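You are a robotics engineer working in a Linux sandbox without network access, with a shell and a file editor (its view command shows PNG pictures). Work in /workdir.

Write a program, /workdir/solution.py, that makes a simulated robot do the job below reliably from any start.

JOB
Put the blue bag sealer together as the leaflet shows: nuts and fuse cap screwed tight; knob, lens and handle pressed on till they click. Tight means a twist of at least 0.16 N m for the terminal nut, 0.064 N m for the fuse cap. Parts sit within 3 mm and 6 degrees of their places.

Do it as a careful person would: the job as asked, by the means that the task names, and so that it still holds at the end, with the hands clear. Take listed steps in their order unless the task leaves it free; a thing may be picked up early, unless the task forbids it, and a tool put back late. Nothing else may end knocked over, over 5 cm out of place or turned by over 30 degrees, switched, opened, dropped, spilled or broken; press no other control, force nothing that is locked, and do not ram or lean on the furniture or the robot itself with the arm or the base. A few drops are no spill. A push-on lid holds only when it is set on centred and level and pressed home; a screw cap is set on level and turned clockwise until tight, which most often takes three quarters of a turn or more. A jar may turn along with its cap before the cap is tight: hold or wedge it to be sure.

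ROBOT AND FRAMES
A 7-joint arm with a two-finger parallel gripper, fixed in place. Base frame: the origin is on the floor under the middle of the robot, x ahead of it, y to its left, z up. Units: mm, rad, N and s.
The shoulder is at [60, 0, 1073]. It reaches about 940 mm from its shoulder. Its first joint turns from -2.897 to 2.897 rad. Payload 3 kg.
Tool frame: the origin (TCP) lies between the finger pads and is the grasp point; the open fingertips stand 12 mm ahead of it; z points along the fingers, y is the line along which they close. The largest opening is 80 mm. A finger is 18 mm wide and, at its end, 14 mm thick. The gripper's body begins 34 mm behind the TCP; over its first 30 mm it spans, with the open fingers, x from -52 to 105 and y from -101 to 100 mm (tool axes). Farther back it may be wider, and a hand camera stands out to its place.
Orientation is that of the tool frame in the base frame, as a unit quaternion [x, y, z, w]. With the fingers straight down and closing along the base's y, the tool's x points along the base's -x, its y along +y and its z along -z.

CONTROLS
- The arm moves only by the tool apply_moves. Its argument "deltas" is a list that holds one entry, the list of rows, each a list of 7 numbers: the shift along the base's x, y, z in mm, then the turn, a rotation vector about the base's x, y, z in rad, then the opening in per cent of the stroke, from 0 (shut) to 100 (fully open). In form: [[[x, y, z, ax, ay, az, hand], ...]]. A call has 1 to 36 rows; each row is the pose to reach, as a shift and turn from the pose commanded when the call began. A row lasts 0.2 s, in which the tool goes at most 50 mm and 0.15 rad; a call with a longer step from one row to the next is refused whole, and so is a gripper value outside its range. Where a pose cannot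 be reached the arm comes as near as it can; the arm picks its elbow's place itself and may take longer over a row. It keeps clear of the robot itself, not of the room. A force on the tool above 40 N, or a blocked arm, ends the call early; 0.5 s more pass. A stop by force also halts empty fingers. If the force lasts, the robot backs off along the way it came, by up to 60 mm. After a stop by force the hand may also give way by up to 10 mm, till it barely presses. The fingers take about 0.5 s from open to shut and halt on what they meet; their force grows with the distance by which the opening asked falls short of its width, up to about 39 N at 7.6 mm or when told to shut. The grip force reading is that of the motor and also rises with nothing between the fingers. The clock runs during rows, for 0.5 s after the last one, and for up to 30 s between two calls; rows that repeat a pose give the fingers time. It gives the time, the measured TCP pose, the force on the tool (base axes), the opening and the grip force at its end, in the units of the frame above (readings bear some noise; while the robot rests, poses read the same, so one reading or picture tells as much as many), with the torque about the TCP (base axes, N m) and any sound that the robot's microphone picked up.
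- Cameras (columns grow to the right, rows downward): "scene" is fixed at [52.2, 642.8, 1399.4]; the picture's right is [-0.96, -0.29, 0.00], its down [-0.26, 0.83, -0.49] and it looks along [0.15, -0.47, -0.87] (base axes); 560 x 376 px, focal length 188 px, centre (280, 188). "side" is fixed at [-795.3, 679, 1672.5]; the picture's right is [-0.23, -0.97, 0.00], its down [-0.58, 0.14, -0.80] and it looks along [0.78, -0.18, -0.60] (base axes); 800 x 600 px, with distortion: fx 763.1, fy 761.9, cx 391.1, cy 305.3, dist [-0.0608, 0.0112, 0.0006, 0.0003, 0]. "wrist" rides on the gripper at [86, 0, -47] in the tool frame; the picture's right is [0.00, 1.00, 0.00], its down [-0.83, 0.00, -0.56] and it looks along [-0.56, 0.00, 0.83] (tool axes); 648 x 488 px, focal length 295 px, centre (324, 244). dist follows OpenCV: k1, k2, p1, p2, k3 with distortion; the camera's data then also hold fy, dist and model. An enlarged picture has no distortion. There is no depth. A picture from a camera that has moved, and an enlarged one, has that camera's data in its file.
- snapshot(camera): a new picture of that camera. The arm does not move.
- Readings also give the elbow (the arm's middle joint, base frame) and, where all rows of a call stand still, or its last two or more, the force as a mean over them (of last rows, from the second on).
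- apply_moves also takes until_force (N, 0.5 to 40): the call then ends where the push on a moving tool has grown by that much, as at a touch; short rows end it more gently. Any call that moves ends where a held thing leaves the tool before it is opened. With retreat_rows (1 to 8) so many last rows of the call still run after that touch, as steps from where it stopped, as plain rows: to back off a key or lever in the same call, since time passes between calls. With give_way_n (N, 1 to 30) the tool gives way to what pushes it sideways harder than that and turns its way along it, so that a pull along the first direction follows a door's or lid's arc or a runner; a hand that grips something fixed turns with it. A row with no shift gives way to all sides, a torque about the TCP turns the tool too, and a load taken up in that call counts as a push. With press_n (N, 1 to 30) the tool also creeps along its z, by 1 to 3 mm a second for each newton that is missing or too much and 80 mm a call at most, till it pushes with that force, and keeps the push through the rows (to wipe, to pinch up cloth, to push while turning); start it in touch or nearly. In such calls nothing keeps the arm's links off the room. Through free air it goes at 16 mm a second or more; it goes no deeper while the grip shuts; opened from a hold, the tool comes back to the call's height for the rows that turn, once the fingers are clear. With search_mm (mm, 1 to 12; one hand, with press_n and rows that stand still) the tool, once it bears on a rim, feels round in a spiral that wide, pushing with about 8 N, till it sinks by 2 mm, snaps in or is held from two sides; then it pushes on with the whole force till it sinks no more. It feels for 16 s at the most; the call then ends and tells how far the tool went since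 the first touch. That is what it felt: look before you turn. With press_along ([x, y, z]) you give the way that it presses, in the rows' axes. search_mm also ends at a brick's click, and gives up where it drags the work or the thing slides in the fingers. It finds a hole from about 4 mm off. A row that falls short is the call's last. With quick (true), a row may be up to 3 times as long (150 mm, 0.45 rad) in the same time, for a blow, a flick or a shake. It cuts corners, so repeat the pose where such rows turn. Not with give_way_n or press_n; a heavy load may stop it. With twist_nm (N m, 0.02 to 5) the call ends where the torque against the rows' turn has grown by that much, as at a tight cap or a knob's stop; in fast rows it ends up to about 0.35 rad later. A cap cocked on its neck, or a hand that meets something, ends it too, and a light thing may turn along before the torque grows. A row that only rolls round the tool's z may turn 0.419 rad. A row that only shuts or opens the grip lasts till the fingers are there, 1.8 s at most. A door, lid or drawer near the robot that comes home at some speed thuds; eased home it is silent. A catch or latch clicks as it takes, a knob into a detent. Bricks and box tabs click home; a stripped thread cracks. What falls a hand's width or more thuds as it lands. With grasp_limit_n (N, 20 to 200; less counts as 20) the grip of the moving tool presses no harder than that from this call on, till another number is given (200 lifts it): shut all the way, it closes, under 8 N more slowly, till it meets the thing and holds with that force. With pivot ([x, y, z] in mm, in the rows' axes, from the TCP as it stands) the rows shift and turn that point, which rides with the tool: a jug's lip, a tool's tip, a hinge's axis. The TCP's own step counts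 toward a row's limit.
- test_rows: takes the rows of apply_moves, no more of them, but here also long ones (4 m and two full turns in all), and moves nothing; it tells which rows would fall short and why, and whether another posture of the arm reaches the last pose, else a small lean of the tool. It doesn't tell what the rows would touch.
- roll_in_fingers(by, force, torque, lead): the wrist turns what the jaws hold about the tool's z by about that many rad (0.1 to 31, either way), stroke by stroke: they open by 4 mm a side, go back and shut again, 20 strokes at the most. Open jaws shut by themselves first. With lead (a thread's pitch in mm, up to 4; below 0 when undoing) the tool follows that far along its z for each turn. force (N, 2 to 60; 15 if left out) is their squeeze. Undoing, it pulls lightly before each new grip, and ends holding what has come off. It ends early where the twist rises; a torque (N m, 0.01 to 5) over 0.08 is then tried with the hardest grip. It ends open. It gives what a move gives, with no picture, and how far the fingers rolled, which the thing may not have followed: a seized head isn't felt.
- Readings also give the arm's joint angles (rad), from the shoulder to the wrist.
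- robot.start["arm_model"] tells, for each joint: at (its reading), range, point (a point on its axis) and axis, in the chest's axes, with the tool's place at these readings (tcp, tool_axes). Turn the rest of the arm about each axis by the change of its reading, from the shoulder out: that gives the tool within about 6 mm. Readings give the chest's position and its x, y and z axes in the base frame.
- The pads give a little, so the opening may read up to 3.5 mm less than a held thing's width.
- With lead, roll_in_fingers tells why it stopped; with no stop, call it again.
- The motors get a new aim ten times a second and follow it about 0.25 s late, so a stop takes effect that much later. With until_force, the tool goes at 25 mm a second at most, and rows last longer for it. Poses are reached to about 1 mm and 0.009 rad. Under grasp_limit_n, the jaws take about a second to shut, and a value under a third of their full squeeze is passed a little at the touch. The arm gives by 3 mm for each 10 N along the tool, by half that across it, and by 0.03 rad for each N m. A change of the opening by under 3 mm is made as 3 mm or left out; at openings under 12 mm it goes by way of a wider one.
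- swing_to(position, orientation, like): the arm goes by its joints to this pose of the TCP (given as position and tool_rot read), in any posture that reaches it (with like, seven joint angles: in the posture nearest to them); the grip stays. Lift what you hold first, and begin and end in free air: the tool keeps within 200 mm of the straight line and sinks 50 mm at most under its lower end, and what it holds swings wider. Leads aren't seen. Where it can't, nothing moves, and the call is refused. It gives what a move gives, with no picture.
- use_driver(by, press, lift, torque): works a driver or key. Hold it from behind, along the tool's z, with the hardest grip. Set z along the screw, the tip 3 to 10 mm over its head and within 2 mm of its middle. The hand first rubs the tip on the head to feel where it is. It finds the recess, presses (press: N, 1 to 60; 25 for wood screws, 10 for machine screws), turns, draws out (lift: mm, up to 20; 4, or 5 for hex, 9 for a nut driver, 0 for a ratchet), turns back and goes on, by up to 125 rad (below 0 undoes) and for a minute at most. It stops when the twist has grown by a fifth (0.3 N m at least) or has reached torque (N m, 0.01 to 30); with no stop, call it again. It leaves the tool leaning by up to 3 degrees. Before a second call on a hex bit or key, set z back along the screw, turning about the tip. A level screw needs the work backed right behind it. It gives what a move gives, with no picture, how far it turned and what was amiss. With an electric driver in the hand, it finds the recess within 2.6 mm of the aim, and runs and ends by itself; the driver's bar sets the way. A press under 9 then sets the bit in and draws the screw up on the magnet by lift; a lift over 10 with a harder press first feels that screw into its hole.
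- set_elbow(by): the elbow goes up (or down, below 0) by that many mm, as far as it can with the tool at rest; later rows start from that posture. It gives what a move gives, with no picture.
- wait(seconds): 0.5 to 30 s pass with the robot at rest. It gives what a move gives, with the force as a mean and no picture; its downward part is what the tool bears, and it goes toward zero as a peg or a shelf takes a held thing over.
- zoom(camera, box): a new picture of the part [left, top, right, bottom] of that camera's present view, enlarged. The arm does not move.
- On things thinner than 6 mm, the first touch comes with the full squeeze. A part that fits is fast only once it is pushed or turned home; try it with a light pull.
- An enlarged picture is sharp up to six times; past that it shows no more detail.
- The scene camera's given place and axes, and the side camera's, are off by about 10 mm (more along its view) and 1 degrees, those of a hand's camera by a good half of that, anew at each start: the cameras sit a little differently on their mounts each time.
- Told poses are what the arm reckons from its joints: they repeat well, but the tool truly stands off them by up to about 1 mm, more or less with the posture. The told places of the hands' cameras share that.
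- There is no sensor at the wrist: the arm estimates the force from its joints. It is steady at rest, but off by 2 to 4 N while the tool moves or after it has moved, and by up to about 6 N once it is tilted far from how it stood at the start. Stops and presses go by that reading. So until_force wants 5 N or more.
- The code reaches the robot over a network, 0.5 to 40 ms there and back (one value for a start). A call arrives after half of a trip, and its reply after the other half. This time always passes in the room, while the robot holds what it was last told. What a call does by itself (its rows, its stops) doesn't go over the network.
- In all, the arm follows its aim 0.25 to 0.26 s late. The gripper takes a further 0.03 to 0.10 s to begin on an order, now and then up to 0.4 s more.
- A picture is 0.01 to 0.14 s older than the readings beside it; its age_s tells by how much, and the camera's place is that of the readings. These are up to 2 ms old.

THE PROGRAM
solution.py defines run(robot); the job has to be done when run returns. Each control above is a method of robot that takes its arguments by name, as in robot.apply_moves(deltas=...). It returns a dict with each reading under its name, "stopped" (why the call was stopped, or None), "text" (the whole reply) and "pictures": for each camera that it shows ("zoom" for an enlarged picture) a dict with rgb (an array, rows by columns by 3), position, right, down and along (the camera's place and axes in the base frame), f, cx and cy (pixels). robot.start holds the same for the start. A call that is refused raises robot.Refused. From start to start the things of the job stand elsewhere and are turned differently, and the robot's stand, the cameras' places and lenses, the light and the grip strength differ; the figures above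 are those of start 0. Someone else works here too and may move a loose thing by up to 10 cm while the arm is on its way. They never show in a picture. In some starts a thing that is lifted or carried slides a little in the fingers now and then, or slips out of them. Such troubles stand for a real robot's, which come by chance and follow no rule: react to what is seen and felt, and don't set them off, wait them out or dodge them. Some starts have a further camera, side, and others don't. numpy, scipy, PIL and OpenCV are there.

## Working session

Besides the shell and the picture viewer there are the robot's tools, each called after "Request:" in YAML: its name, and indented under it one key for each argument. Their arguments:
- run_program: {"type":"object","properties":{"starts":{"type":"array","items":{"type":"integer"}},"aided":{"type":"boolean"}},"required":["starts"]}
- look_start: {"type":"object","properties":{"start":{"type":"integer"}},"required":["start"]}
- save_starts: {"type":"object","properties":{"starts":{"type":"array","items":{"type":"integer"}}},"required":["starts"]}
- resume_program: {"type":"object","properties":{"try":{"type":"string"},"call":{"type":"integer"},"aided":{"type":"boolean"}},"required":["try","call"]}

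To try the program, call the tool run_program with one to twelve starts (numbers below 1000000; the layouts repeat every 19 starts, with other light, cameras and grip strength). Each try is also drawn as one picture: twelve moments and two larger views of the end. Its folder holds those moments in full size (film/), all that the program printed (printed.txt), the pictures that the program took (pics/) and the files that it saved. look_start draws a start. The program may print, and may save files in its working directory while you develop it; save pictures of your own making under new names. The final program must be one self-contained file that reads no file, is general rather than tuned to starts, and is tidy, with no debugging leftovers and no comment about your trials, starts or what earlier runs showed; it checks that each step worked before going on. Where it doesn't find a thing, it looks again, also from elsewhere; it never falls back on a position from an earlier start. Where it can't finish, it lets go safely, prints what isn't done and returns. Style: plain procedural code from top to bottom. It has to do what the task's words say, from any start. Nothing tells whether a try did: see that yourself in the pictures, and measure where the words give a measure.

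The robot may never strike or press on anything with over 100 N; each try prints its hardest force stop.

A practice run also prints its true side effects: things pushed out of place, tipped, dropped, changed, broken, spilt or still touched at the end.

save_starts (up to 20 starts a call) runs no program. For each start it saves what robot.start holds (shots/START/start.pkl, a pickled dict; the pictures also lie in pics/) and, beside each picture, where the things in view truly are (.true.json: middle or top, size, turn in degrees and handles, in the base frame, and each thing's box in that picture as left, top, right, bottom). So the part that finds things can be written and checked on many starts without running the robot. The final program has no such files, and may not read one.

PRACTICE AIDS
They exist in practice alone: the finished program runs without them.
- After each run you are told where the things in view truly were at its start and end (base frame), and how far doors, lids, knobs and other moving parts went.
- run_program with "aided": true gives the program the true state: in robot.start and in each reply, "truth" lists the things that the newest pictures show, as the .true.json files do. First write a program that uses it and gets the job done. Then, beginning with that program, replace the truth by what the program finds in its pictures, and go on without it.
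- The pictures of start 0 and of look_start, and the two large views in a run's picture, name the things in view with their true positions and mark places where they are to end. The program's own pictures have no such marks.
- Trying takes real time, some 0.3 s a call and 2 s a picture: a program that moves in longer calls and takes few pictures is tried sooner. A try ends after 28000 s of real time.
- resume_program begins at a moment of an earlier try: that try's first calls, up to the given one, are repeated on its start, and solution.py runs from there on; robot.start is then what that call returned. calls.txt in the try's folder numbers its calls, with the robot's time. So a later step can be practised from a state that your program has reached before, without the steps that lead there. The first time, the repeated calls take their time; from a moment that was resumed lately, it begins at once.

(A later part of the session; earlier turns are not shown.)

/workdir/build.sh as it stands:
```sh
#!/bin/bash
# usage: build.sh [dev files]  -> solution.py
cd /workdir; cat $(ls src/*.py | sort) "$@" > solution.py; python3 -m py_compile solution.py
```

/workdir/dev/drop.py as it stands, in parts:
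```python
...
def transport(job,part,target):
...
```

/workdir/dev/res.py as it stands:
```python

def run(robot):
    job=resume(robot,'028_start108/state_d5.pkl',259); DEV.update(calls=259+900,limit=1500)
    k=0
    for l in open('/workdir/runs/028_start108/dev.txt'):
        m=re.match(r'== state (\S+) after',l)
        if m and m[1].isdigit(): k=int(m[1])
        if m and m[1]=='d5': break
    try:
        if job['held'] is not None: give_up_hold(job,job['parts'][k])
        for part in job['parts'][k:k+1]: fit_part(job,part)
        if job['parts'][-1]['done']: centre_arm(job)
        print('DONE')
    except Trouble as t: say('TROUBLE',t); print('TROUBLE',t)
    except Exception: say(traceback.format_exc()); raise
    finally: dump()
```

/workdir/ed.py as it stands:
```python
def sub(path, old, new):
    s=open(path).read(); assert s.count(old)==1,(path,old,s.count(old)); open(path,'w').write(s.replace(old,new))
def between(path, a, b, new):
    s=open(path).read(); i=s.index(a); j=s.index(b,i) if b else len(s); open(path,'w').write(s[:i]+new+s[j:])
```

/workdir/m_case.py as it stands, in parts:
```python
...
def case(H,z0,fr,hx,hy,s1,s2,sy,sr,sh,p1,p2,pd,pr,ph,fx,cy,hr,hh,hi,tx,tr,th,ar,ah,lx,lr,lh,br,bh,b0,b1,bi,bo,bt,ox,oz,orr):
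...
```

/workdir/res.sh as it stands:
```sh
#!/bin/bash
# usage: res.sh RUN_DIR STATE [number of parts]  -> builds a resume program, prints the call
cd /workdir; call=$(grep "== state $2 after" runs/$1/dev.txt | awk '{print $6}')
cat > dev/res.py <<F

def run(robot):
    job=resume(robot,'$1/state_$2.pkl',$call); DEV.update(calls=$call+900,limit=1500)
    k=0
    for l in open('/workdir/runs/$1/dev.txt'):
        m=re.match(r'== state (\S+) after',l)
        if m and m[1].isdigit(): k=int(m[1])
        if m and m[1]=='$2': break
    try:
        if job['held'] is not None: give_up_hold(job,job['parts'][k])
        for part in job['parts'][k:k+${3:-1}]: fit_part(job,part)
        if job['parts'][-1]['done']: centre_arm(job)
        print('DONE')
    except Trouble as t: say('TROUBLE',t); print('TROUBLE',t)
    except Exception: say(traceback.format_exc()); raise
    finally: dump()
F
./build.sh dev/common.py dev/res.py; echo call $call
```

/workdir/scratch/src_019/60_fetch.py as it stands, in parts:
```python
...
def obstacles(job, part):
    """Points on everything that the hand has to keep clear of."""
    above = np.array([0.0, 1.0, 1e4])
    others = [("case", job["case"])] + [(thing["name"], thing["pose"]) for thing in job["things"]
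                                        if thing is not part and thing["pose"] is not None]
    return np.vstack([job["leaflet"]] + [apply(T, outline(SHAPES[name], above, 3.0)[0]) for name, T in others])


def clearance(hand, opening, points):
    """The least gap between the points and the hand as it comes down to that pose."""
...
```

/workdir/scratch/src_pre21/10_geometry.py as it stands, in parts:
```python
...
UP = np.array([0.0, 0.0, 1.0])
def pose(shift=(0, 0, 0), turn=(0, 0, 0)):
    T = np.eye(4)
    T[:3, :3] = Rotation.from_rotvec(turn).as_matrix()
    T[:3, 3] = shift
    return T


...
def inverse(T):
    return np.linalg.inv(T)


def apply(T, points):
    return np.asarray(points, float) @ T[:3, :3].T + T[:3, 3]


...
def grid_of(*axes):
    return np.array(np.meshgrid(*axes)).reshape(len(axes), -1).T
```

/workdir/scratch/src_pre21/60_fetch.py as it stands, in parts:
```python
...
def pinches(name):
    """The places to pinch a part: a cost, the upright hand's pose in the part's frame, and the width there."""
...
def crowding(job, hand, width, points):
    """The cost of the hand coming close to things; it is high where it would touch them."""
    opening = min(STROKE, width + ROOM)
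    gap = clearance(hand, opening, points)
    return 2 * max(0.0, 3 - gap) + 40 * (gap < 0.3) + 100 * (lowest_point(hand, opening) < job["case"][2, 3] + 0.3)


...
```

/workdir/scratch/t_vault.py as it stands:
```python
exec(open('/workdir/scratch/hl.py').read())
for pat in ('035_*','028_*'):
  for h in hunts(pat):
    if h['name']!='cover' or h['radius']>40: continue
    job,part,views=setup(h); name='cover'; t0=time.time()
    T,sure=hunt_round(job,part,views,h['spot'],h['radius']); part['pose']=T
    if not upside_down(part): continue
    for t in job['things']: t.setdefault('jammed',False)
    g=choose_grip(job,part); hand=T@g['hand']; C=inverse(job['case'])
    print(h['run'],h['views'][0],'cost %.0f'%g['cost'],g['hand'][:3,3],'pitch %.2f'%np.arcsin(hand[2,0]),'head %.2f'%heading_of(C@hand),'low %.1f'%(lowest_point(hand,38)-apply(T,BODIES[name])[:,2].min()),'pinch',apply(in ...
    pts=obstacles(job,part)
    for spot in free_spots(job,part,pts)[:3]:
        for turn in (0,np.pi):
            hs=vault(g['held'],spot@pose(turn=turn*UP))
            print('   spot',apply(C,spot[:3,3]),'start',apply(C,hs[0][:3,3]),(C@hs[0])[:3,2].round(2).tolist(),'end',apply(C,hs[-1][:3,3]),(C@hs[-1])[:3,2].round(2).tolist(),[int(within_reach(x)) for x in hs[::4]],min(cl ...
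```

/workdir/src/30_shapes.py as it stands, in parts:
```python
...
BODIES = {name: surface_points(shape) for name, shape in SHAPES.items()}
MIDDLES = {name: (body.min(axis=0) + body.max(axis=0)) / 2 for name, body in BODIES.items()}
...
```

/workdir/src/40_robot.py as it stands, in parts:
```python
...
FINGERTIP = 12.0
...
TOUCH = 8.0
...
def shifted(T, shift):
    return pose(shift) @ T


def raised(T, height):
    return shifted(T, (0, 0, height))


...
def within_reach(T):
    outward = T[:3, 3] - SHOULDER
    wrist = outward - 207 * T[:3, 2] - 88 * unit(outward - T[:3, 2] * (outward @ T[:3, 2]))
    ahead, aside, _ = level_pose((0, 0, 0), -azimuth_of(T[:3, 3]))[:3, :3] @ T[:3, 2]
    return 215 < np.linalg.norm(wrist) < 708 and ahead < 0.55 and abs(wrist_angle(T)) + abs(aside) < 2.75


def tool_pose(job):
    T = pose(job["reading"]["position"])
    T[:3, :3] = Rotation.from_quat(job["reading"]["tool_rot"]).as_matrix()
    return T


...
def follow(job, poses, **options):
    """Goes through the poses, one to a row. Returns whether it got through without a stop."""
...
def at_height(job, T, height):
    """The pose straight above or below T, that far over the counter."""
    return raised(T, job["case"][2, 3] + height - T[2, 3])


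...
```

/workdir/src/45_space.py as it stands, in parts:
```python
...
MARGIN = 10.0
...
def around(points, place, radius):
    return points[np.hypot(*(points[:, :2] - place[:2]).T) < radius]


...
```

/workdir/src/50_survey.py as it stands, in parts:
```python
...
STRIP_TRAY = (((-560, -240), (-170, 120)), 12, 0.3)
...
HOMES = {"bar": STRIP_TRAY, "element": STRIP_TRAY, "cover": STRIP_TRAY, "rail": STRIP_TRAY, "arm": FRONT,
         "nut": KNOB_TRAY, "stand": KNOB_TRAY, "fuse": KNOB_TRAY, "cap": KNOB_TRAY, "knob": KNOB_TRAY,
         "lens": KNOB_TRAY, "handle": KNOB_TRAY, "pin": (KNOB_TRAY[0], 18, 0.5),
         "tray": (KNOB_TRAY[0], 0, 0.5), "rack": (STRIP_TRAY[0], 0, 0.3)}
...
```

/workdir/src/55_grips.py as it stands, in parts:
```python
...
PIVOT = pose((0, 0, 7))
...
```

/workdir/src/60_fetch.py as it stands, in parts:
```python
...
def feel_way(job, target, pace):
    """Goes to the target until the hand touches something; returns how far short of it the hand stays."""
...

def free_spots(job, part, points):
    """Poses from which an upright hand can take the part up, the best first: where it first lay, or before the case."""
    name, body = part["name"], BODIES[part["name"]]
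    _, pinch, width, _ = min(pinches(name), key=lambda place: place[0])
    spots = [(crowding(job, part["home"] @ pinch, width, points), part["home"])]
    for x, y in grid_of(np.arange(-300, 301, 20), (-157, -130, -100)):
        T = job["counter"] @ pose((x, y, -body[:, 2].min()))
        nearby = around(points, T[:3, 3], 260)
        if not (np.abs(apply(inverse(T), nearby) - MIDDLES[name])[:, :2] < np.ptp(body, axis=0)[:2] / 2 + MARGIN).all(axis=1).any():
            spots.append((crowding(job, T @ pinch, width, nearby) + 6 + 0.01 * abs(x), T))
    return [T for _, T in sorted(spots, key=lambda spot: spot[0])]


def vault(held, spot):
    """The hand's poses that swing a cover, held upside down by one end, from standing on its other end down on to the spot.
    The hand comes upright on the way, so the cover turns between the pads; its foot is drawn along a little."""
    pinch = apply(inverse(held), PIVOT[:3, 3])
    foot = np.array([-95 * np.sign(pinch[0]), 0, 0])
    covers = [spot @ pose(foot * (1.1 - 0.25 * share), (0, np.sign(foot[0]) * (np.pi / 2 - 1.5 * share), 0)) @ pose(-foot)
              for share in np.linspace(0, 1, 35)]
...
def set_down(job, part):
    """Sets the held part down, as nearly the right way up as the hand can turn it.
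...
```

View /workdir/runs/036_start108/film.png

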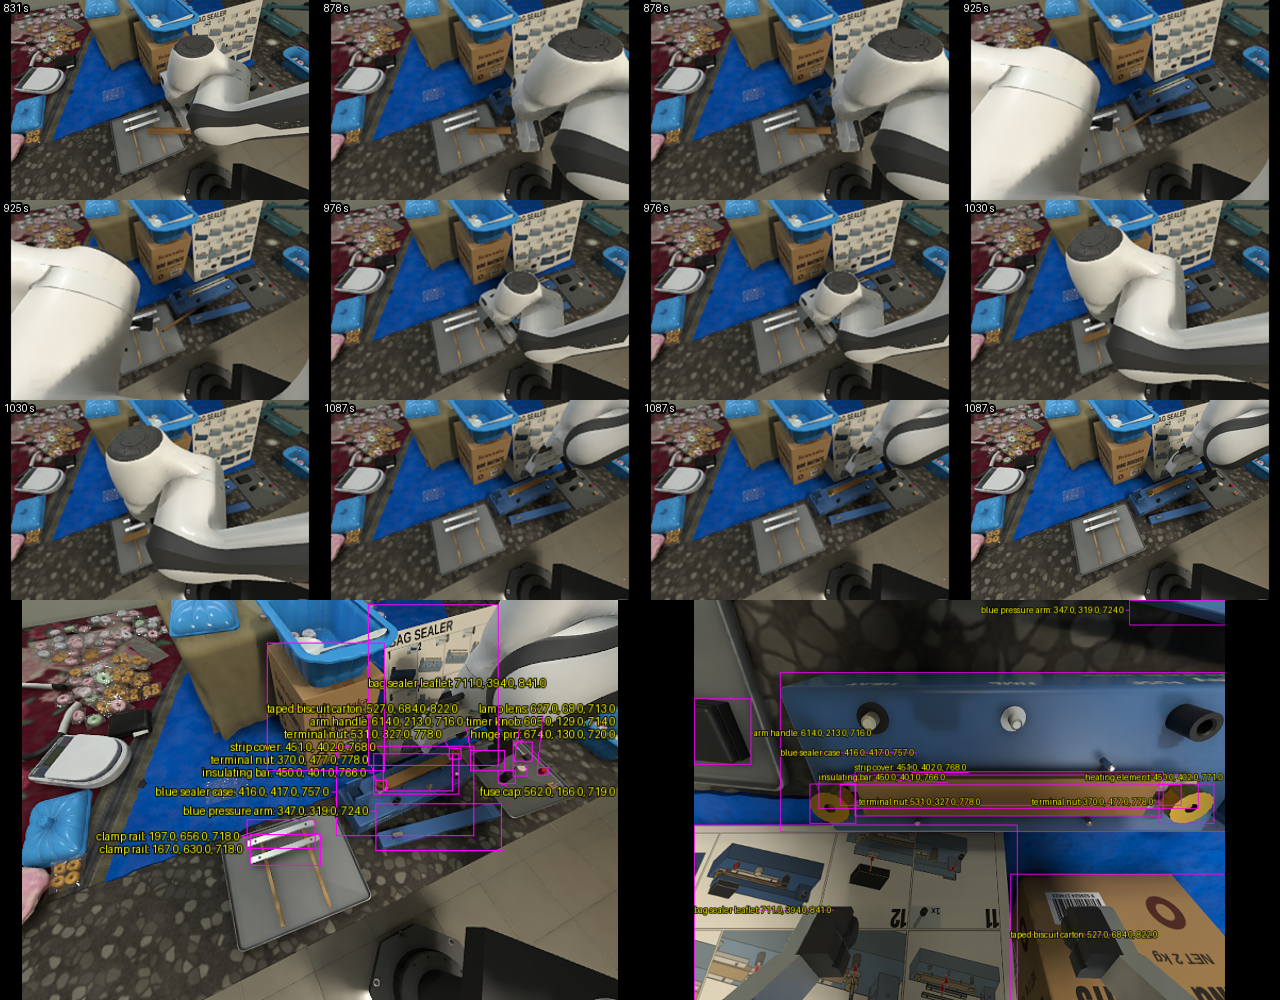

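```bash
cd /workdir && cat > /tmp/e.py <<'E'
from ed import *
between('src/60_fetch.py','def vault(','def set_down(','''def vault(held, spot, sunk=0.0):
    """The hand's poses that swing a cover, held upside down by one end, from standing on its other end down on to the spot.
    The hand comes upright on the way, so the cover turns between the pads; its foot, that much sunk, is drawn along a little."""
    pinch, shares = apply(inverse(held), PIVOT[:3, 3]), np.linspace(0, 1, 35)
    foot = np.array([-95 * np.sign(pinch[0]), 0, 0])
    covers = [spot @ pose(foot * (1.1 - 0.25 * share) - sunk * (1 - share ** 2) * UP,
                          (0, np.sign(foot[0]) * (np.pi / 2 - 1.5 * share), 0)) @ pose(-foot) for share in shares]
    first = covers[0] @ inverse(held)
    hands = [first @ pose(turn=(0, share ** 2 * np.arctan2(-first[2, 0], -first[2, 2]), 0)) for share in shares]
    return [shifted(hand, apply(cover, pinch) - apply(hand, PIVOT[:3, 3])) for hand, cover in zip(hands, covers)]


def turn_over(job, part):
    """Lays the cover, which is held upside down by one end, down the right way up; with no room for that, it goes back."""
    points = obstacles(job, part)
    for spot in [free @ pose(turn=turn * UP) for free in free_spots(job, part, points) for turn in (0, np.pi)]:
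        hands = vault(job["held"], spot)
        if all(within_reach(hand) and clearance(hand, job["width"], points) > 1 for hand in hands[::4]):
            if transport(job, part, hands[0]) and feel_way(job, raised(hands[0], -15), 3) < 25:
                follow(job, vault(job["held"], spot, (hands[0] - tool_pose(job))[2, 3] + 2), until_force=3 * TOUCH)
                job["held"] = inverse(tool_pose(job)) @ spot
            return
    feel_way(job, part["pose"] @ inverse(job["held"]), 3)


''')
E
./py /tmp/e.py; ./res.sh 028_start108 d5 1
```

```text
call 259
```

Request:
resume_program:
  try: "runs/028_start108"
  call: 259
  aided: true

```text
start 108: the program ran to its end; ended at 1433 s after 262 calls; force stops 0; side effects: none; picture: runs/037_start108/film.png
truly, at the start (base frame, mm): blue sealer case middle [417.0, 418.0, 757.0], turned -43.0 degrees; insulating bar middle [70.0, 543.0, 718.0], turned -48.0 degrees; heating element middle [102.0, 571.0, 715.0], turned -48.0 degrees; clamp rail middle [167.0, 630.0, 718.0], turned -48.0 degrees; clamp rail middle [197.0, 656.0, 718.0], turned -48.0 degrees; strip cover middle [135.0, 600.0, 719.0], turned -48.0 degrees; ceramic fuse middle [579.0, 50.0, 722.0], turned -50.0 degrees; blue pressure arm middle [347.0, 319.0, 724.0], turned 126.0 degrees; hinge pin middle [674.0, 130.0, 720.0], turned -50.0 degrees; terminal nut middle [494.0, 142.0, 712.0], turned -50.0 degrees; terminal nut middle [513.0, 104.0, 712.0], turned 91.0 degrees; fuse cap middle [562.0, 166.0, 719.0], turned -20.0 degrees; timer knob middle [605.0, 129.0, 714.0], turned -74.0 degrees; lamp lens middle [627.0, 68.0, 713.0], turned -135.0 degrees; arm handle middle [614.0, 213.0, 716.0], turned -50.0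 degrees; serving spoon middle [519.0, 663.0, 982.0], turned 86.0 degrees
truly, at the end (base frame, mm): blue sealer case middle [416.0, 417.0, 757.0], turned -43.0 degrees; insulating bar middle [450.0, 401.0, 766.0], turned -43.0 degrees; heating element middle [450.0, 402.0, 771.0], turned -43.0 degrees; clamp rail middle [168.0, 630.0, 718.0], turned -48.0 degrees; clamp rail middle [197.0, 656.0, 718.0], turned -48.0 degrees; strip cover middle [138.0, 598.0, 719.0], turned 132.0 degrees; blue pressure arm middle [347.0, 319.0, 724.0], turned 126.0 degrees; hinge pin middle [674.0, 130.0, 720.0], turned -50.0 degrees; terminal nut middle [531.0, 327.0, 778.0], turned -117.0 degrees; terminal nut middle [370.0, 477.0, 778.0], turned 51.0 degrees; fuse cap middle [562.0, 166.0, 719.0], turned -20.0 degrees; timer knob middle [605.0, 129.0, 714.0], turned -74.0 degrees; lamp lens middle [627.0, 68.0, 713.0], turned -135.0 degrees; arm handle middle [614.0, 213.0, 716.0], turned -50.0 degrees; strip tray middle [133.0, 599.0, 708.0], turned -48.0 degrees; crumpled film bag middle [258.0, 849.0, 710.0], its own corners [[268.0, 781.0, 710.0], [322.0, 825.0, 711.0], [252.0, 911.0, 709.0], [198.0, 867.0, 709.0]], 100% lying open
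TROUBLE the strip cover does not sit right
```

```bash
cd /workdir && cut -c1-230 runs/037_start108/dev.txt | grep -v "case#\|held#\|look#"
```

```text
== state 4 after call 262 t 837.2 real 1
## strip cover
  !! LOOK_FOR strip cover
   hunt [264, 266, 268] [-222.1  -37.5    0. ] 70 -> 0.76 [-233.1  -91.1   22.9] [ 681 3058   -3] slant 3.13 7.0s
   hunt [270, 272, 274] [-233.   -91.1   18. ] 26 -> 0.82 [-233.1  -90.7   22.4] [ 680 3058   -2] slant 3.13 6.6s
  found [-233.1  -90.7   22.4] [ 680 3058   -2]
   TRUE strip cover [-233.3  -90.2   17. ] yaw -25 tilt 179 [12. 23.]
   choice [-80.1  -0.   -4. ] !! REGRASP cost 63 lean/roll 3.13 0.00 pitch -0.00 head 2.70 swing 0.0 gap 2.2 low 14.8 0.1s
   choice [-80.1  -0.   -4. ] !! REGRASP cost 63 lean/roll 3.13 0.00 pitch 0.00 head 2.70 swing 0.0 gap 2.2 low 14.9 0.1s
  grip True w 27.6 force 33.1 at [-160.7 -124.7   27.9 heading 2.70 wrist -0.06
  !! TURN_OVER at [-160.1 -125.1   27.9] hand z [-0.0, -0.0, -1.0] w 27.6 None
  !! LOOK_FOR strip cover
   hunt [289, 291, 293] [-233.2  -91.     0. ] 70 -> 0.80 [-232.4  -91.1   22.4] [ 675 3059   -2] slant 3.13 7.5s
   hunt [295, 297, 299] [-232.4  -91.1   17.5] 26 -> 0.78 [-232.2  -90.9   22. ] [ 675 3060   -1] slant 3.13 6.9s
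  found [-232.2  -90.9   22. ] [ 675 3060   -1]
   TRUE strip cover [-233.3  -90.2   17. ] yaw -25 tilt 179 [12. 23.]
   choice [-80.1  -0.   -4. ] !! REGRASP cost 64 lean/roll 3.13 0.00 pitch -0.00 head 2.71 swing 0.0 gap 1.7 low 14.4 0.1s
   choice [-80.1  -0.   -4. ] !! REGRASP cost 64 lean/roll 3.13 0.00 pitch 0.00 head 2.71 swing 0.0 gap 1.7 low 14.4 0.1s
  grip True w 27.6 force 33.1 at [-159.8 -124.5   27.8 heading 2.71 wrist -0.05
  !! TURN_OVER at [-159.3 -125.2   28.2] hand z [-0.0, -0.0, -1.0] w 27.6 None
  !! LOOK_FOR strip cover
   hunt [314, 316, 318] [-232.4  -90.7    0. ] 70 -> 0.82 [-231.5  -90.8   21.9] [ 681 3058   -3] slant 3.13 8.0s
   hunt [320, 322, 324] [-231.5  -90.8   17.1] 26 -> 0.83 [-231.4  -90.8   22.4] [ 682 3058   -2] slant 3.13 6.9s
  found [-231.4  -90.8   22.4] [ 682 3058   -2]
   TRUE strip cover [-231.9  -90.2   17. ] yaw -25 tilt 179 [12. 23.]
   choice [-80.  -0.  -4.] !! REGRASP cost 65 lean/roll 3.14 0.00 pitch 0.01 head 2.70 swing 0.0 gap 1.6 low 14.8 0.1s
   choice [-80.  -0.  -4.] !! REGRASP cost 65 lean/roll 3.14 0.00 pitch 0.01 head 2.70 swing 0.0 gap 1.7 low 14.8 0.1s
  grip True w 27.6 force 33.3 at [-159.1 -124.9   27.  heading 2.70 wrist -0.06
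  !! TURN_OVER at [-158.5 -124.8   28.4] hand z [-0.0, -0.0, -1.0] w 27.6 None
  !! LOOK_FOR strip cover
   hunt [339, 341, 343] [-231.5  -89.8    0. ] 70 -> 0.81 [-230.8  -90.4   22.4] [ 687 3057   -3] slant 3.13 8.0s
   hunt [345, 347, 349] [-230.8  -90.4   17.5] 26 -> 0.84 [-230.7  -90.2   22.2] [ 687 3057   -2] slant 3.13 7.0s
  found [-230.7  -90.2   22.2] [ 687 3057   -2]
   TRUE strip cover [-231.2  -89.5   17. ] yaw -25 tilt 179 [12. 23.]
   choice [-80.9  -0.   -8. ] !! REGRASP cost 66 lean/roll 3.06 0.00 pitch -0.07 head 2.70 swing 0.0 gap 2.6 low 18.0 0.1s
   choice [-80.9  -0.   -8. ] !! REGRASP cost 66 lean/roll 3.06 0.00 pitch -0.07 head 2.70 swing 0.0 gap 2.5 low 18.0 0.1s
  grip True w 27.3 force 33.1 at [-157.7 -124.6   32.1 heading 2.70 wrist -0.06
  !! TURN_OVER at [-157.2 -125.1   33.1] hand z [-0.07, -0.0, -1.0] w 27.3 None
  !! LOOK_FOR strip cover
   hunt [364, 366, 368] [-230.9  -90.3    0. ] 70 -> 0.82 [-230.1  -90.4   21.9] [ 680 3058   -3] slant 3.13 8.2s
   hunt [370, 372, 374] [-230.1  -90.5   17.1] 26 -> 0.82 [-230.2  -90.5   22.6] [ 682 3058   -2] slant 3.13 7.9s
  found [-230.2  -90.5   22.6] [ 682 3058   -2]
   TRUE strip cover [-230.5  -90.3   17. ] yaw -25 tilt 179 [12. 23.]
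   choice [-80.1  -0.   -6. ] !! REGRASP cost 66 lean/roll 3.13 0.00 pitch 0.00 head 2.70 swing 0.0 gap 2.1 low 17.1 0.1s
   choice [-80.1  -0.   -6. ] !! REGRASP cost 66 lean/roll 3.13 0.00 pitch -0.00 head 2.70 swing 0.0 gap 2.1 low 17.1 0.1s
  grip True w 27.3 force 33.3 at [-157.3 -124.7   29.9 heading 2.71 wrist -0.06
  !! TURN_OVER at [-156.7 -125.    30. ] hand z [0.0, -0.0, -1.0] w 27.3 None
  !! LOOK_FOR strip cover
   hunt [389, 391, 393] [-230.2  -90.6    0. ] 70 -> 0.80 [-229.5  -90.7   21.8] [ 677 3059   -3] slant 3.13 7.6s
   hunt [395, 397, 399] [-229.4  -90.7   16.9] 26 -> 0.84 [-229.5  -90.7   22.5] [ 679 3059   -1] slant 3.13 7.4s
  found [-229.5  -90.7   22.5] [ 679 3059   -1]
   TRUE strip cover [-230.5  -90.3   17. ] yaw -25 tilt 179 [12. 23.]
   choice [-80.1  -0.   -6. ] !! REGRASP cost 66 lean/roll 3.13 0.00 pitch 0.00 head 2.71 swing 0.0 gap 1.9 low 16.9 0.1s
   choice [-80.1   0.   -6. ] !! REGRASP cost 66 lean/roll 3.13 0.00 pitch 0.00 head 2.70 swing 0.0 gap 1.9 low 16.9 0.1s
  grip True w 27.3 force 32.8 at [-157.6 -124.3   29.6 heading 2.70 wrist -0.06
  !! TURN_OVER at [-302.1  -57.    28.4] hand z [-0.02, 0.0, -1.0] w 27.3 None
  !! LOOK_FOR strip cover
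   hunt [417, 419, 421] [-229.2  -91.1    0. ] 70 -> 0.77 [-228.7  -91.4   22.1] [ 685 3058   -3] slant 3.13 8.5s
   hunt [423, 425, 427] [-228.7  -91.4   17.2] 26 -> 0.72 [-228.8  -91.6   22. ] [ 687 3057   -3] slant 3.13 7.6s
  found [-228.8  -91.6   22. ] [ 687 3057   -3]
   TRUE strip cover [-229.8  -91.    17. ] yaw 155 tilt 179 [12. 23.]
   choice [-80.1  -0.   -6. ] !! REGRASP cost 67 lean/roll 3.13 0.00 pitch -0.00 head 2.70 swing 0.0 gap 1.5 low 16.5 0.1s
   choice [-80.1  -0.   -6. ] !! REGRASP cost 67 lean/roll 3.13 0.00 pitch -0.00 head 2.70 swing 0.0 gap 1.5 low 16.5 0.1s
  grip True w 27.3 force 33.2 at [-156.2 -126.    29.6 heading 2.70 wrist -0.06
  !! TURN_OVER at [-155.9 -126.    30.1] hand z [-0.0, -0.0, -1.0] w 27.3 None
  !! LOOK_FOR strip cover
   hunt [442, 444, 446] [-229.   -90.9    0. ] 70 -> 0.75 [-228.5  -90.6   21.7] [ 693 3056   -2] slant 3.13 9.8s
   hunt [448, 450, 452] [-228.5  -90.6   16.9] 26 -> 0.76 [-228.4  -90.7   22. ] [ 694 3055   -2] slant 3.13 9.7s
  found [-228.4  -90.7   22. ] [ 694 3055   -2]
   TRUE strip cover [-229.1  -90.3   17. ] yaw 154 tilt 179 [12. 23.]
   choice [-80.7  -0.   -6. ] !! REGRASP cost 67 lean/roll 3.06 0.00 pitch -0.07 head 2.69 swing 0.0 gap 0.6 low 15.9 0.1s
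   choice [-80.1  -0.   -6. ] !! REGRASP cost 67 lean/roll 3.13 0.00 pitch -0.00 head 2.69 swing 0.0 gap 1.5 low 16.5 0.1s
  grip True w 27.3 force 33.1 at [-156.8 -124.9   29.2 heading 2.70 wrist -0.06
  !! TURN_OVER at [-156.9 -124.7   29.1] hand z [-0.0, -0.0, -1.0] w 27.3 None
  !! LOOK_FOR strip cover
   hunt [467, 469, 471] [-228.7  -89.4    0. ] 70 -> 0.74 [-227.9  -89.2   22.6] [ 722 3048   -3] slant 3.13 10.5s
   hunt [473, 475, 477] [-227.9  -89.2   17.7] 26 -> 0.78 [-227.9  -89.3   22.4] [ 724 3048   -2] slant 3.13 9.4s
  found [-227.9  -89.3   22.4] [ 724 3048   -2]
   TRUE strip cover [-228.3  -88.2   17. ] yaw 153 tilt 179 [12. 23.]
   choice [-80.1  -0.   -6. ] !! REGRASP cost 67 lean/roll 3.13 0.00 pitch -0.00 head 2.68 swing 0.0 gap 1.3 low 16.9 0.1s
   choice [-80.1   0.   -6. ] !! REGRASP cost 67 lean/roll 3.13 0.00 pitch -0.00 head 2.67 swing 0.0 gap 1.4 low 16.9 0.1s
  grip True w 27.3 force 32.7 at [-156.5 -124.8   29.4 heading 2.68 wrist -0.08
  #488 apply {'until_force': 8.0} [-288.1  -59.1   34.1] F [1.2, 0.2, 0.3] w 27.3 | out of reach, approached as far as the arm can: row 17 (row 17: joint 3, 7 at its end (1 is at the shoulder); short by 3.0 mm and 0.07 rad)
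  #489 apply {'until_force': 8.0} [-292.4  -58.5   34.1] F [0.9, 2.2, 0.5] w 27.3 | out of reach, approached as far as the arm can: row 2 (row 2: joint 3, 7 at its end (1 is at the shoulder); short by 3.0 mm and 0.07 rad)
  !! TURN_OVER at [-292.4  -58.5   34.1] hand z [-0.03, 0.03, -1.0] w 27.3 None
  !! LOOK_FOR strip cover
   hunt [495, 497, 499] [-230.7 -110.3    0. ] 70 -> 0.73 [-230.3 -110.5   22.3] [1076 2944   -4] slant 3.13 11.1s
   hunt [501, 503, 505] [-230.3 -110.5   17.5] 26 -> 0.77 [-230.4 -110.5   22.6] [1081 2942   -4] slant 3.13 9.8s
  found [-230.4 -110.5   22.6] [1081 2942   -4]
   TRUE strip cover [-231.2 -110.    17. ] yaw -40 tilt 179 [12. 23.]
   choice [-83.6  -0.   -3. ] !! REGRASP cost 55 lean/roll 2.60 0.00 pitch -0.53 head 2.44 swing 0.0 gap 4.7 low 11.1 0.0s
   choice [-83.6  -0.   -3. ] !! REGRASP cost 55 lean/roll 2.60 0.00 pitch -0.53 head 2.44 swing 0.0 gap 4.8 low 11.1 0.0s
  grip True w 27.6 force 32.9 at [-166.9 -163.9   26.8 heading 2.43 wrist -0.38
   transport True [-231.4  -66.2  201.9] 4.7s
  #516 apply {'until_force': 8.0} [-232.3  -67.4  182.9] F [-1.3, 2.0, 0.1] w 27.6 | stopped in row 9: touch
  #517 apply {'until_force': 8.0} [-231.4  -67.2  182.8] F [-0.7, -1.1, 1.4] w 27.6 | stopped in row 3: touch
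  !! TURN_OVER at [-424.1  -49.2   31.9] hand z [-0.0, -0.01, -1.0] w 27.6 None
TROUBLE the strip cover does not sit right
```

```bash
cd /workdir && cat > /tmp/e.py <<'E'
from ed import *
between('src/60_fetch.py','def free_spots(','def vault(','''def free_spots(job, part, points):
    """Poses from which an upright hand can take the part up, the best first: where it first lay, where other strips lay,
    and on the counter before the case."""
    name, body = part["name"], BODIES[part["name"]]
    _, pinch, width, _ = min(pinches(name), key=lambda place: place[0])
    others = [(4, other["home"]) for other in job["parts"] if other["done"] and HOMES[other["name"]] == HOMES[name] == STRIP_TRAY]
    others += [(6 + 0.01 * abs(x), job["counter"] @ pose((x, y, -body[:, 2].min())))
               for x, y in grid_of(np.arange(-300, 301, 20), (-157, -130, -100))]
    spots = [(crowding(job, part["home"] @ pinch, width, points), part["home"])]
    for cost, T in others:
        nearby = around(points, T[:3, 3], 260)
        own = apply(inverse(T), nearby)
        under = (np.abs(own - MIDDLES[name])[:, :2] < np.ptp(body, axis=0)[:2] / 2 + MARGIN).all(axis=1)
        if not (under & (own[:, 2] > body[:, 2].min() + 2.5)).any():
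            spots.append((cost + crowding(job, T @ pinch, width, nearby), T))
    return [T for _, T in sorted(spots, key=lambda spot: spot[0])]


''')
sub('src/60_fetch.py','''    feel_way(job, part["pose"] @ inverse(job["held"]), 3)
''','''    feel_way(job, at_height(job, tool_pose(job), FINGERTIP), 3)
''')
sub('src/60_fetch.py','share ** 2 * np.arctan2(-first','share ** 1.5 * np.arctan2(-first')
E
./py /tmp/e.py; sed -i 's/\[:3\]:/[:4]:/; s/for turn in (0,np.pi):/for turn in (0,np.pi):\n            if abs(wrist_angle(vault(g["held"],spot@pose(turn=turn*UP))[0]))>2: continue/' scratch/t_vault.py;  ./py scratch/t_vault.py | cut -c1-220; grep -n "def surface_points" -A22 src/20_edges.py
```

```text
035_start108 270 cost 63 [-80.1  -0.   -4. ] pitch 0.00 head 2.70 low 3.1 pinch [-80.  -0.   3.]
   spot [-330.7  -57.9   11.9] start [-230.6  -66.9  186.9] [1.0, -0.09, -0.01] end [-423.9  -49.2   34.3] [-0.0, -0.0, -1.0] [1, 1, 1, 1, 1, 1, 1, 1, 1] 17.1 wrist 0.21
   spot [-334.6 -102.1   12.2] start [-234.4 -110.6  187.3] [1.0, -0.09, -0.01] end [-427.8  -93.8   34.6] [-0.0, -0.0, -1.0] [1, 1, 1, 1, 1, 1, 1, 1, 1] 29.7 wrist 0.16
   spot [-338.6 -143.9   12.5] start [-238.4 -152.9  187.5] [1.0, -0.09, -0.01] end [-431.8 -135.1   34.9] [-0.0, -0.0, -1.0] [1, 1, 1, 1, 1, 1, 1, 1, 1] 20.9 wrist 0.11
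035_start108 297 cost 61 [80.6 -0.  -4. ] pitch -0.08 head 3.05 low 1.0 pinch [-80.  -0.   3.]
   spot [-330.7  -57.9   11.9] start [-230.5  -66.9  187.4] [0.99, -0.09, -0.08] end [-423.9  -49.2   34.3] [-0.0, -0.0, -1.0] [1, 1, 1, 1, 1, 1, 1, 1, 1] 17.1 wrist 0.21
   spot [-334.6 -102.1   12.2] start [-234.4 -110.6  187.8] [0.99, -0.09, -0.08] end [-427.8  -93.8   34.6] [-0.0, -0.0, -1.0] [1, 1, 1, 1, 1, 1, 1, 1, 1] 29.9 wrist 0.16
   spot [-338.6 -143.9   12.5] start [-238.4 -152.9  188. ] [0.99, -0.09, -0.08] end [-431.8 -135.1   34.9] [-0.0, -0.0, -1.0] [1, 1, 1, 1, 1, 1, 1, 1, 1] 21.1 wrist 0.11
035_start108 323 cost 61 [81.1 -0.  -3.9] pitch -0.15 head 3.05 low -5.2 pinch [-80.  -0.   3.]
   spot [-330.7  -57.9   11.9] start [-230.5  -66.9  188. ] [0.98, -0.09, -0.16] end [-423.9  -49.2   34.3] [-0.0, -0.0, -1.0] [1, 1, 1, 1, 1, 1, 1, 1, 1] 17.0 wrist 0.21
   spot [-334.6 -102.1   12.2] start [-234.3 -110.6  188.3] [0.98, -0.09, -0.16] end [-427.8  -93.8   34.6] [-0.0, -0.0, -1.0] [1, 1, 1, 1, 1, 1, 1, 1, 1] 29.7 wrist 0.16
   spot [-338.6 -143.9   12.5] start [-238.3 -152.9  188.6] [0.98, -0.09, -0.16] end [-431.8 -135.1   34.9] [-0.0, -0.0, -1.0] [1, 1, 1, 1, 1, 1, 1, 1, 1] 21.3 wrist 0.11
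028_start107 281 cost 148 [-83.6  -0.   -3. ] pitch -0.53 head 2.96 low -0.6 pinch [-80.  -0.   3.]
   spot [-343.3  -76.3   12.1] start [-241.7  -74.9  190.7] [0.86, 0.01, -0.51] end [-436.9  -77.5   34.5] [-0.0, -0.0, -1.0] [1, 1, 0, 0, 0, 0, 0, 0, 1] 17.1 wrist 0.28
   spot [-342.3 -112.5   12.4] start [-241.  -120.3  191. ] [0.86, -0.07, -0.51] end [-435.6 -105.1   34.8] [-0.0, -0.0, -1.0] [1, 1, 1, 0, 0, 0, 0, 1, 1] 28.3 wrist 0.15
   spot [-342.1 -162.3   13.1] start [-240.5 -160.8  191.6] [0.86, 0.01, -0.51] end [-435.7 -163.5   35.5] [-0.0, -0.0, -1.0] [1, 1, 1, 1, 1, 1, 1, 1, 1] 22.7 wrist 0.21
   spot [  78.5 -156.     0.3] start [ 180.  -156.7  178.8] [0.86, -0.01, -0.51] end [ -15.1 -155.3   22.6] [-0.0, -0.0, -1.0] [1, 1, 1, 1, 1, 1, 1, 1, 1] -2.8 wrist 0.97
028_start108 270 cost 63 [-80.1  -0.   -4. ] pitch 0.00 head 2.70 low 3.1 pinch [-80.  -0.   3.]
   spot [-330.7  -57.9   11.9] start [-230.6  -66.9  186.9] [1.0, -0.09, -0.01] end [-423.9  -49.2   34.3] [-0.0, -0.0, -1.0] [1, 1, 1, 1, 1, 1, 1, 1, 1] 17.1 wrist 0.21
   spot [-334.6 -102.1   12.2] start [-234.4 -110.6  187.3] [1.0, -0.09, -0.01] end [-427.8  -93.8   34.6] [-0.0, -0.0, -1.0] [1, 1, 1, 1, 1, 1, 1, 1, 1] 29.7 wrist 0.16
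   spot [-338.6 -143.9   12.5] start [-238.4 -152.9  187.5] [1.0, -0.09, -0.01] end [-431.8 -135.1   34.9] [-0.0, -0.0, -1.0] [1, 1, 1, 1, 1, 1, 1, 1, 1] 20.9 wrist 0.11
028_start111 337 cost 58 [-81.7  -0.   -3.8] pitch -0.23 head 3.12 low 1.6 pinch [-80.  -0.   3.]
   spot [-369.6  -71.4   11. ] start [-269.4  -80.8  187.8] [0.97, -0.09, -0.24] end [-462.8  -62.7   33.3] [0.0, 0.0, -1.0] [0, 0, 0, 0, 0, 0, 0, 0, 0] 17.5 wrist 0.19
   spot [-373.6 -115.3   11.2] start [-273.5 -123.9  188. ] [0.97, -0.08, -0.24] end [-466.9 -107.2   33.5] [0.0, 0.0, -1.0] [0, 0, 0, 0, 0, 0, 0, 0, 1] 29.6 wrist 0.16
   spot [-377.6 -156.7   11.4] start [-277.4 -166.2  188.1] [0.97, -0.09, -0.24] end [-470.8 -148.    33.7] [0.0, -0.0, -1.0] [1, 0, 0, 0, 0, 0, 0, 1, 1] 21.7 wrist 0.11
   spot [-119.9  -99.1   -0.7] start [-19.3 -99.  176. ] [0.97, 0.0, -0.24] end [-213.5  -99.2   21.6] [0.0, 0.0, -1.0] [1, 1, 1, 1, 1, 1, 1, 1, 1] 10.7 wrist 0.66
82:def surface_points(shape, step=3.0):
83-    """Points all over the solids of the shape."""
84-    clouds = []
85-    for kind, start, *rest in shape:
86-        if kind not in ("box", "rod"):
87-            continue
88-        across = np.arange(3) != rest[2] if kind == "rod" else np.zeros(3, bool)
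89-        low, high = start - rest[0] * across, start + np.where(across, *rest[:2]) if kind == "rod" else rest[0]
90-        points = grid_of(*(np.linspace(a, b, 2 + int((b - a) / step)) for a, b in zip(low, high)))
91-        points = points[((points == low) | (points == high)).any(axis=1)]
92-        outward = (points - start) * across
93-        excess = np.maximum(np.linalg.norm(outward, axis=1, keepdims=True) - rest[0], 0)
94-        clouds.append(points - excess * unit(outward))
95-    points = np.vstack(clouds)
96-    return points[np.unique(np.round(points / 2), axis=0, return_index=True)[1]]
97-
98-
99-def hidden(shape, points, eye, margin):
100-    """Which points have a solid of the shape, grown by the margin, between them and the eye."""
101-    rays = eye - points
102-    rays = np.where(np.abs(rays) < 1e-9, 1e-9, rays)
103-    covered = np.zeros(len(points), bool)
104-    for kind, start, *rest in shape:
```

```bash
cd /workdir && ./res.sh 028_start108 d5 1
```

```text
call 259
```

Request:
resume_program:
  try: "runs/028_start108"
  call: 259
  aided: true

```text
start 108: the program ran to its end; ended at 985 s after 64 calls; force stops 0; side effects: none; picture: runs/038_start108/film.png
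truly, at the start (base frame, mm): blue sealer case middle [417.0, 418.0, 757.0], turned -43.0 degrees; insulating bar middle [70.0, 543.0, 718.0], turned -48.0 degrees; heating element middle [102.0, 571.0, 715.0], turned -48.0 degrees; clamp rail middle [167.0, 630.0, 718.0], turned -48.0 degrees; clamp rail middle [197.0, 656.0, 718.0], turned -48.0 degrees; strip cover middle [135.0, 600.0, 719.0], turned -48.0 degrees; ceramic fuse middle [579.0, 50.0, 722.0], turned -50.0 degrees; blue pressure arm middle [347.0, 319.0, 724.0], turned 126.0 degrees; hinge pin middle [674.0, 130.0, 720.0], turned -50.0 degrees; terminal nut middle [494.0, 142.0, 712.0], turned -50.0 degrees; terminal nut middle [513.0, 104.0, 712.0], turned 91.0 degrees; fuse cap middle [562.0, 166.0, 719.0], turned -20.0 degrees; timer knob middle [605.0, 129.0, 714.0], turned -74.0 degrees; lamp lens middle [627.0, 68.0, 713.0], turned -135.0 degrees; arm handle middle [614.0, 213.0, 716.0], turned -50.0 degrees; serving spoon middle [519.0, 663.0, 982.0], turned 86.0 degrees
truly, at the end (base frame, mm): blue sealer case middle [416.0, 417.0, 757.0], turned -43.0 degrees; insulating bar middle [450.0, 401.0, 766.0], turned -43.0 degrees; heating element middle [450.0, 402.0, 771.0], turned -43.0 degrees; clamp rail middle [167.0, 630.0, 718.0], turned -48.0 degrees; clamp rail middle [197.0, 656.0, 718.0], turned -48.0 degrees; strip cover middle [450.0, 401.0, 768.0], turned 137.0 degrees; blue pressure arm middle [347.0, 319.0, 724.0], turned 126.0 degrees; hinge pin middle [674.0, 130.0, 720.0], turned -50.0 degrees; terminal nut middle [531.0, 327.0, 778.0], turned -117.0 degrees; terminal nut middle [370.0, 477.0, 778.0], turned 51.0 degrees; fuse cap middle [562.0, 166.0, 719.0], turned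 -20.0 degrees; timer knob middle [605.0, 129.0, 714.0], turned -74.0 degrees; lamp lens middle [627.0, 68.0, 713.0], turned -135.0 degrees; arm handle middle [614.0, 213.0, 716.0], turned -50.0 degrees; bag sealer leaflet middle [711.0, 394.0, 841.0], turned -43.0 degrees; taped biscuit carton middle [527.0, 684.0, 822.0], turned -43.0 degrees
DONE
```

```bash
cd /workdir && cut -c1-230 runs/038_start108/dev.txt | grep -v "case#\|held#\|look#"; ./res.sh 028_start109 d4 1
```

```text
== state 4 after call 262 t 837.2 real 1
## strip cover
  !! LOOK_FOR strip cover
   hunt [264, 266, 268] [-222.1  -37.5    0. ] 70 -> 0.74 [-233.  -91.   23.] [ 681 3058   -3] slant 3.13 10.6s
   hunt [270, 272, 274] [-233.   -91.    18.2] 26 -> 0.82 [-233.   -90.7   22.6] [ 681 3058   -2] slant 3.13 10.0s
  found [-233.   -90.7   22.6] [ 681 3058   -2]
   TRUE strip cover [-233.3  -90.2   17. ] yaw -25 tilt 179 [12. 23.]
   choice [-80.1  -0.   -4. ] !! REGRASP cost 63 lean/roll 3.13 0.00 pitch 0.00 head 2.70 swing 0.0 gap 2.3 low 15.0 0.1s
   choice [-80.1  -0.   -4. ] !! REGRASP cost 63 lean/roll 3.13 0.00 pitch 0.00 head 2.70 swing 0.0 gap 2.4 low 15.0 0.1s
  grip True w 27.6 force 33.0 at [-160.7 -123.8   27.9 heading 2.70 wrist -0.07
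   transport True [-230.9  -66.6  199.6] 2.6s
  #285 apply {'until_force': 8.0} [-231.4  -66.4  179.7] F [0.7, 1.0, 0.7] w 27.6 | stopped in row 10: touch
  #286 apply {'until_force': 8.0} [-231.   -66.5  179.7] F [-0.1, 1.6, -0.9] w 27.6 | stopped in row 3: touch
  !! TURN_OVER at [-424.3  -49.5   34. ] hand z [-0.0, -0.0, -1.0] w 27.6 None
  !! LOOK_FOR strip cover
   hunt [292, 294, 296] [-330.7  -57.9    0. ] 70 -> 0.85 [-325.   -58.4   11.3] [   0    2 -104] slant 0.00 10.1s
   hunt [298, 300, 302] [-324.9  -58.4   16.2] 26 -> 0.84 [-325.1  -58.5   11.6] [   0    1 -105] slant 0.00 9.3s
  found [-325.1  -58.5   11.6] [   0    1 -105]
   TRUE strip cover [-325.6  -58.6   16.9] yaw 174 tilt 0 [12. 22.]
   choice [20.  0. 10.] direct cost 2 lean/roll -0.00 0.00 pitch -0.00 head 3.04 swing 0.0 gap 3.9 low 9.4 0.1s
   choice [20.  0. 10.] direct cost 2 lean/roll -0.00 0.00 pitch -0.00 head 3.04 swing 0.0 gap 3.9 low 9.4 0.1s
  grip True w 28.0 force 32.9 at [-304.7  -60.2   21.3 heading 3.03 wrist 0.08
   transport True [ 55.6  12.2 101. ] 4.2s
  set_on True [-0.2  0.4  3.2]
   seat#323 1.1 0.73 0.73 0.85 0.85 0.44 [ 0.6 -0.4 -0.2] [ 5 -3 -4]
  INSPECT cover True 0.73 0.73 0.85 0.85 0.44 [ 0.6 -0.4 -0.2] [ 5 -3 -4]
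   TRUE strip cover [35.7 11.7 65.8] yaw 180 tilt 0 [61. 71.]
call 228
```

Request:
resume_program:
  try: "runs/028_start109"
  call: 228
  aided: true

```text
start 109: the program ran to its end; ended at 969 s after 99 calls; force stops 0; side effects: none; picture: runs/039_start109/film.png
truly, at the start (base frame, mm): blue sealer case middle [499.0, 491.0, 757.0], turned -46.0 degrees; insulating bar middle [142.0, 664.0, 718.0], turned -45.0 degrees; heating element middle [172.0, 694.0, 715.0], turned -45.0 degrees; clamp rail middle [234.0, 756.0, 718.0], turned -45.0 degrees; clamp rail middle [263.0, 784.0, 718.0], turned -45.0 degrees; strip cover middle [203.0, 725.0, 719.0], turned -45.0 degrees; ceramic fuse middle [705.0, 162.0, 722.0], turned -42.0 degrees; blue pressure arm middle [398.0, 423.0, 724.0], turned -39.0 degrees; hinge pin middle [788.0, 255.0, 720.0], turned -42.0 degrees; terminal nut middle [588.0, 233.0, 712.0], turned 63.0 degrees; terminal nut middle [711.0, 252.0, 712.0], turned -96.0 degrees; fuse cap middle [620.0, 263.0, 719.0], turned 22.0 degrees; timer knob middle [659.0, 300.0, 714.0], turned -27.0 degrees; lamp lens middle [658.0, 160.0, 713.0], turned 11.0 degrees; arm handle middle [717.0, 328.0, 716.0], turned -42.0 degrees
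truly, at the end (base frame, mm): blue sealer case middle [498.0, 491.0, 757.0], turned -46.0 degrees; insulating bar middle [531.0, 473.0, 766.0], turned -46.0 degrees; heating element middle [531.0, 473.0, 771.0], turned 134.0 degrees; clamp rail middle [234.0, 756.0, 718.0], turned -45.0 degrees; clamp rail middle [263.0, 784.0, 718.0], turned -45.0 degrees; strip cover middle [203.0, 725.0, 719.0], turned -45.0 degrees; ceramic fuse middle [705.0, 162.0, 722.0], turned -42.0 degrees; blue pressure arm middle [398.0, 423.0, 724.0], turned -39.0 degrees; hinge pin middle [788.0, 255.0, 720.0], turned -42.0 degrees; terminal nut middle [607.0, 395.0, 778.0], turned 2.0 degrees; terminal nut middle [455.0, 553.0, 778.0], turned -163.0 degrees; fuse cap middle [620.0, 263.0, 719.0], turned 22.0 degrees; timer knob middle [666.0, 304.0, 714.0], turned -22.0 degrees; lamp lens middle [658.0, 160.0, 713.0], turned 11.0 degrees; arm handle middle [721.0, 332.0, 716.0], turned -46.0 degrees; knob tray middle [707.0, 254.0, 712.0], turned -42.0 degrees
DONE
```

```bash
cd /workdir && cut -c1-230 runs/039_start109/dev.txt | grep -v "case#\|held#" | head -120
```

```text
== state 3 after call 231 t 635.1 real 198
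## terminal nut at the free end
  !! LOOK_FOR terminal nut at the free end
   hunt [233, 235, 237] [199.2 -56.2   0. ] 70 -> 0.77 [171.5 -63.3  11.8] [-3142     0     0] slant 3.14 4.2s
   hunt [239, 241, 243] [171.5 -63.3   5.3] 14 -> 0.72 [171.8 -63.9  13.6] [-3141     0     0] slant 3.14 4.5s
  found [171.8 -63.9  13.6] [-3141     0     0]
   TRUE terminal nut [171.7 -63.5   5.8] yaw 96 tilt 180 [ 0. 13.]
   TRUE terminal nut [-74.  12.  76.] yaw -117 tilt 0 [69. 82.]
   choice [ 1.7  6.4 -2.7] !! REGRASP cost 88 lean/roll 2.61 0.00 pitch -0.53 head 1.83 swing 0.0 gap 3.5 low 1.5 0.3s
   look#245 True 0.64 0.64 0.64 [ 0.2  0.  -0. ] [0 0 0] at [172.  -63.9  13.6] [-3141     0     0]
   choice [ 1.7  6.4 -2.7] !! REGRASP cost 88 lean/roll 2.61 0.00 pitch -0.53 head 1.83 swing 0.0 gap 3.6 low 1.5 0.3s
   look#247 True 0.60 0.60 0.57 [ 0.  -0.   0.2] [0 0 0] at [172.  -63.8  13.4] [-3141     0     0]
  grip True w 21.6 force 33.3 at [173.9 -70.3  16.1 heading 1.83 wrist -0.31
   transport True [ 168.9 -153.8   70. ] 4.4s
  !! SET_DOWN at [ 168.2 -153.8   46.3] hand z [0.81, 0.0, -0.58] slant 1.66 low 26.3
  !! LOOK_FOR terminal nut at the free end
   hunt [260, 262, 264] [ 160.  -157.1    0. ] 70 -> 0.76 [ 205.7 -111.3   -0.1] [0 0 0] slant 0.00 4.6s
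   hunt [266, 268, 270] [ 205.7 -111.3    6.4] 14 -> 0.82 [ 205.9 -111.3    0.3] [0 0 0] slant 0.00 3.9s
  found [ 205.9 -111.3    0.3] [0 0 0]
   TRUE terminal nut [ 206.4 -111.     5.8] yaw 167 tilt 0 [ 0. 13.]
   TRUE terminal nut [-74.  12.  76.] yaw -117 tilt 0 [69. 82.]
   choice [-3.   0.  15.5] direct cost 6 lean/roll -0.00 0.00 pitch 0.00 head 3.14 swing 0.0 gap 2.2 low 4.0 0.4s
   look#272 True 0.84 0.84 0.84 [-0.1 -0.1 -0. ] [0 0 0] at [ 205.8 -111.4    0.3] [0 0 0]
   choice [-3.   0.  15.5] direct cost 5 lean/roll -0.00 0.00 pitch 0.00 head 3.14 swing 0.0 gap 2.3 low 4.0 0.4s
   look#274 True 0.76 0.76 0.69 [-0.1  0.1 -0.3] [0 0 0] at [ 205.7 -111.3    0.1] [0 0 0]
  grip True w 22.0 force 33.0 at [ 203.5 -112.2   15.1 heading 3.14 wrist 1.06
   transport True [144.8  14.4 104.1] 5.1s
  #284 apply {'until_force': 8.0} [145.1  14.2  89.9] F [-0.3, 0.9, 3.4] w 22.0 | stopped in row 5: touch
  #285 apply {'until_force': 8.0} [145.1  14.2  89.9] F [-0.9, 0.6, 4.0] w 22.0 | stopped in row 4: touch
  set_on True [ 0.1 -0.1  6. ]
  #287 roll_ {'by': 15.707963267948966, 'force': 20, 'torque': 0.19, 'lead': 1.0} [145.1  11.7  87.2] F [-1.8, -0.3, 1.7] w 35.6 | fingers rolled: 15.708 strokes: 7
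   seat#289 3.7 0.69 0.69 0.30 0.94 [-0.3  0.5  3.5] [ 6 17  0]
  #291 roll_ {'by': 15.707963267948966, 'force': 20, 'torque': 0.19, 'lead': 1.0} [145.1  12.5  85.5] F [-1.4, -1.2, 1.2] w 35.3 | fingers rolled: 15.708 strokes: 7
   seat#293 1.3 0.68 0.68 0.92 0.91 [-0.1  0.1  1.3] [4 4 0]
  #295 roll_ {'by': 15.707963267948966, 'force': 20, 'torque': 0.19, 'lead': 1.0} [145.  12.  84.] F [-0.6, 0.6, 0.9] w 35.6 | fingers rolled: 7.086 strokes: 5 stopped: the twist at the wrist rose to the torque asked for
   seat#297 0.5 0.68 0.68 0.94 0.94 [ 0.  -0.3  0.4] [1 3 0]
  #309 roll_ {'by': 3.0, 'force': 20, 'torque': 0.19, 'lead': 1.0} [145.   12.1  84. ] F [-1.6, 0.4, 0.4] w 34.6 | fingers rolled: 0.035 strokes: 2 stopped: the twist at the wrist rose to the torque asked for
   seat#311 0.4 0.70 0.70 0.90 0.90 [ 0.  -0.1  0.3] [2 3 0]
   seat#327 0.5 0.82 0.82 0.81 0.78 [-0.2  0.4 -0.2] [3 1 0]
  INSPECT nut True 0.82 0.82 0.81 0.78 [-0.2  0.4 -0.2] [3 1 0]
   TRUE terminal nut [144.4  12.3  75.9] yaw 48 tilt 0 [69. 82.]
   TRUE terminal nut [-74.8  12.7  75.9] yaw -117 tilt 0 [69. 82.]
```

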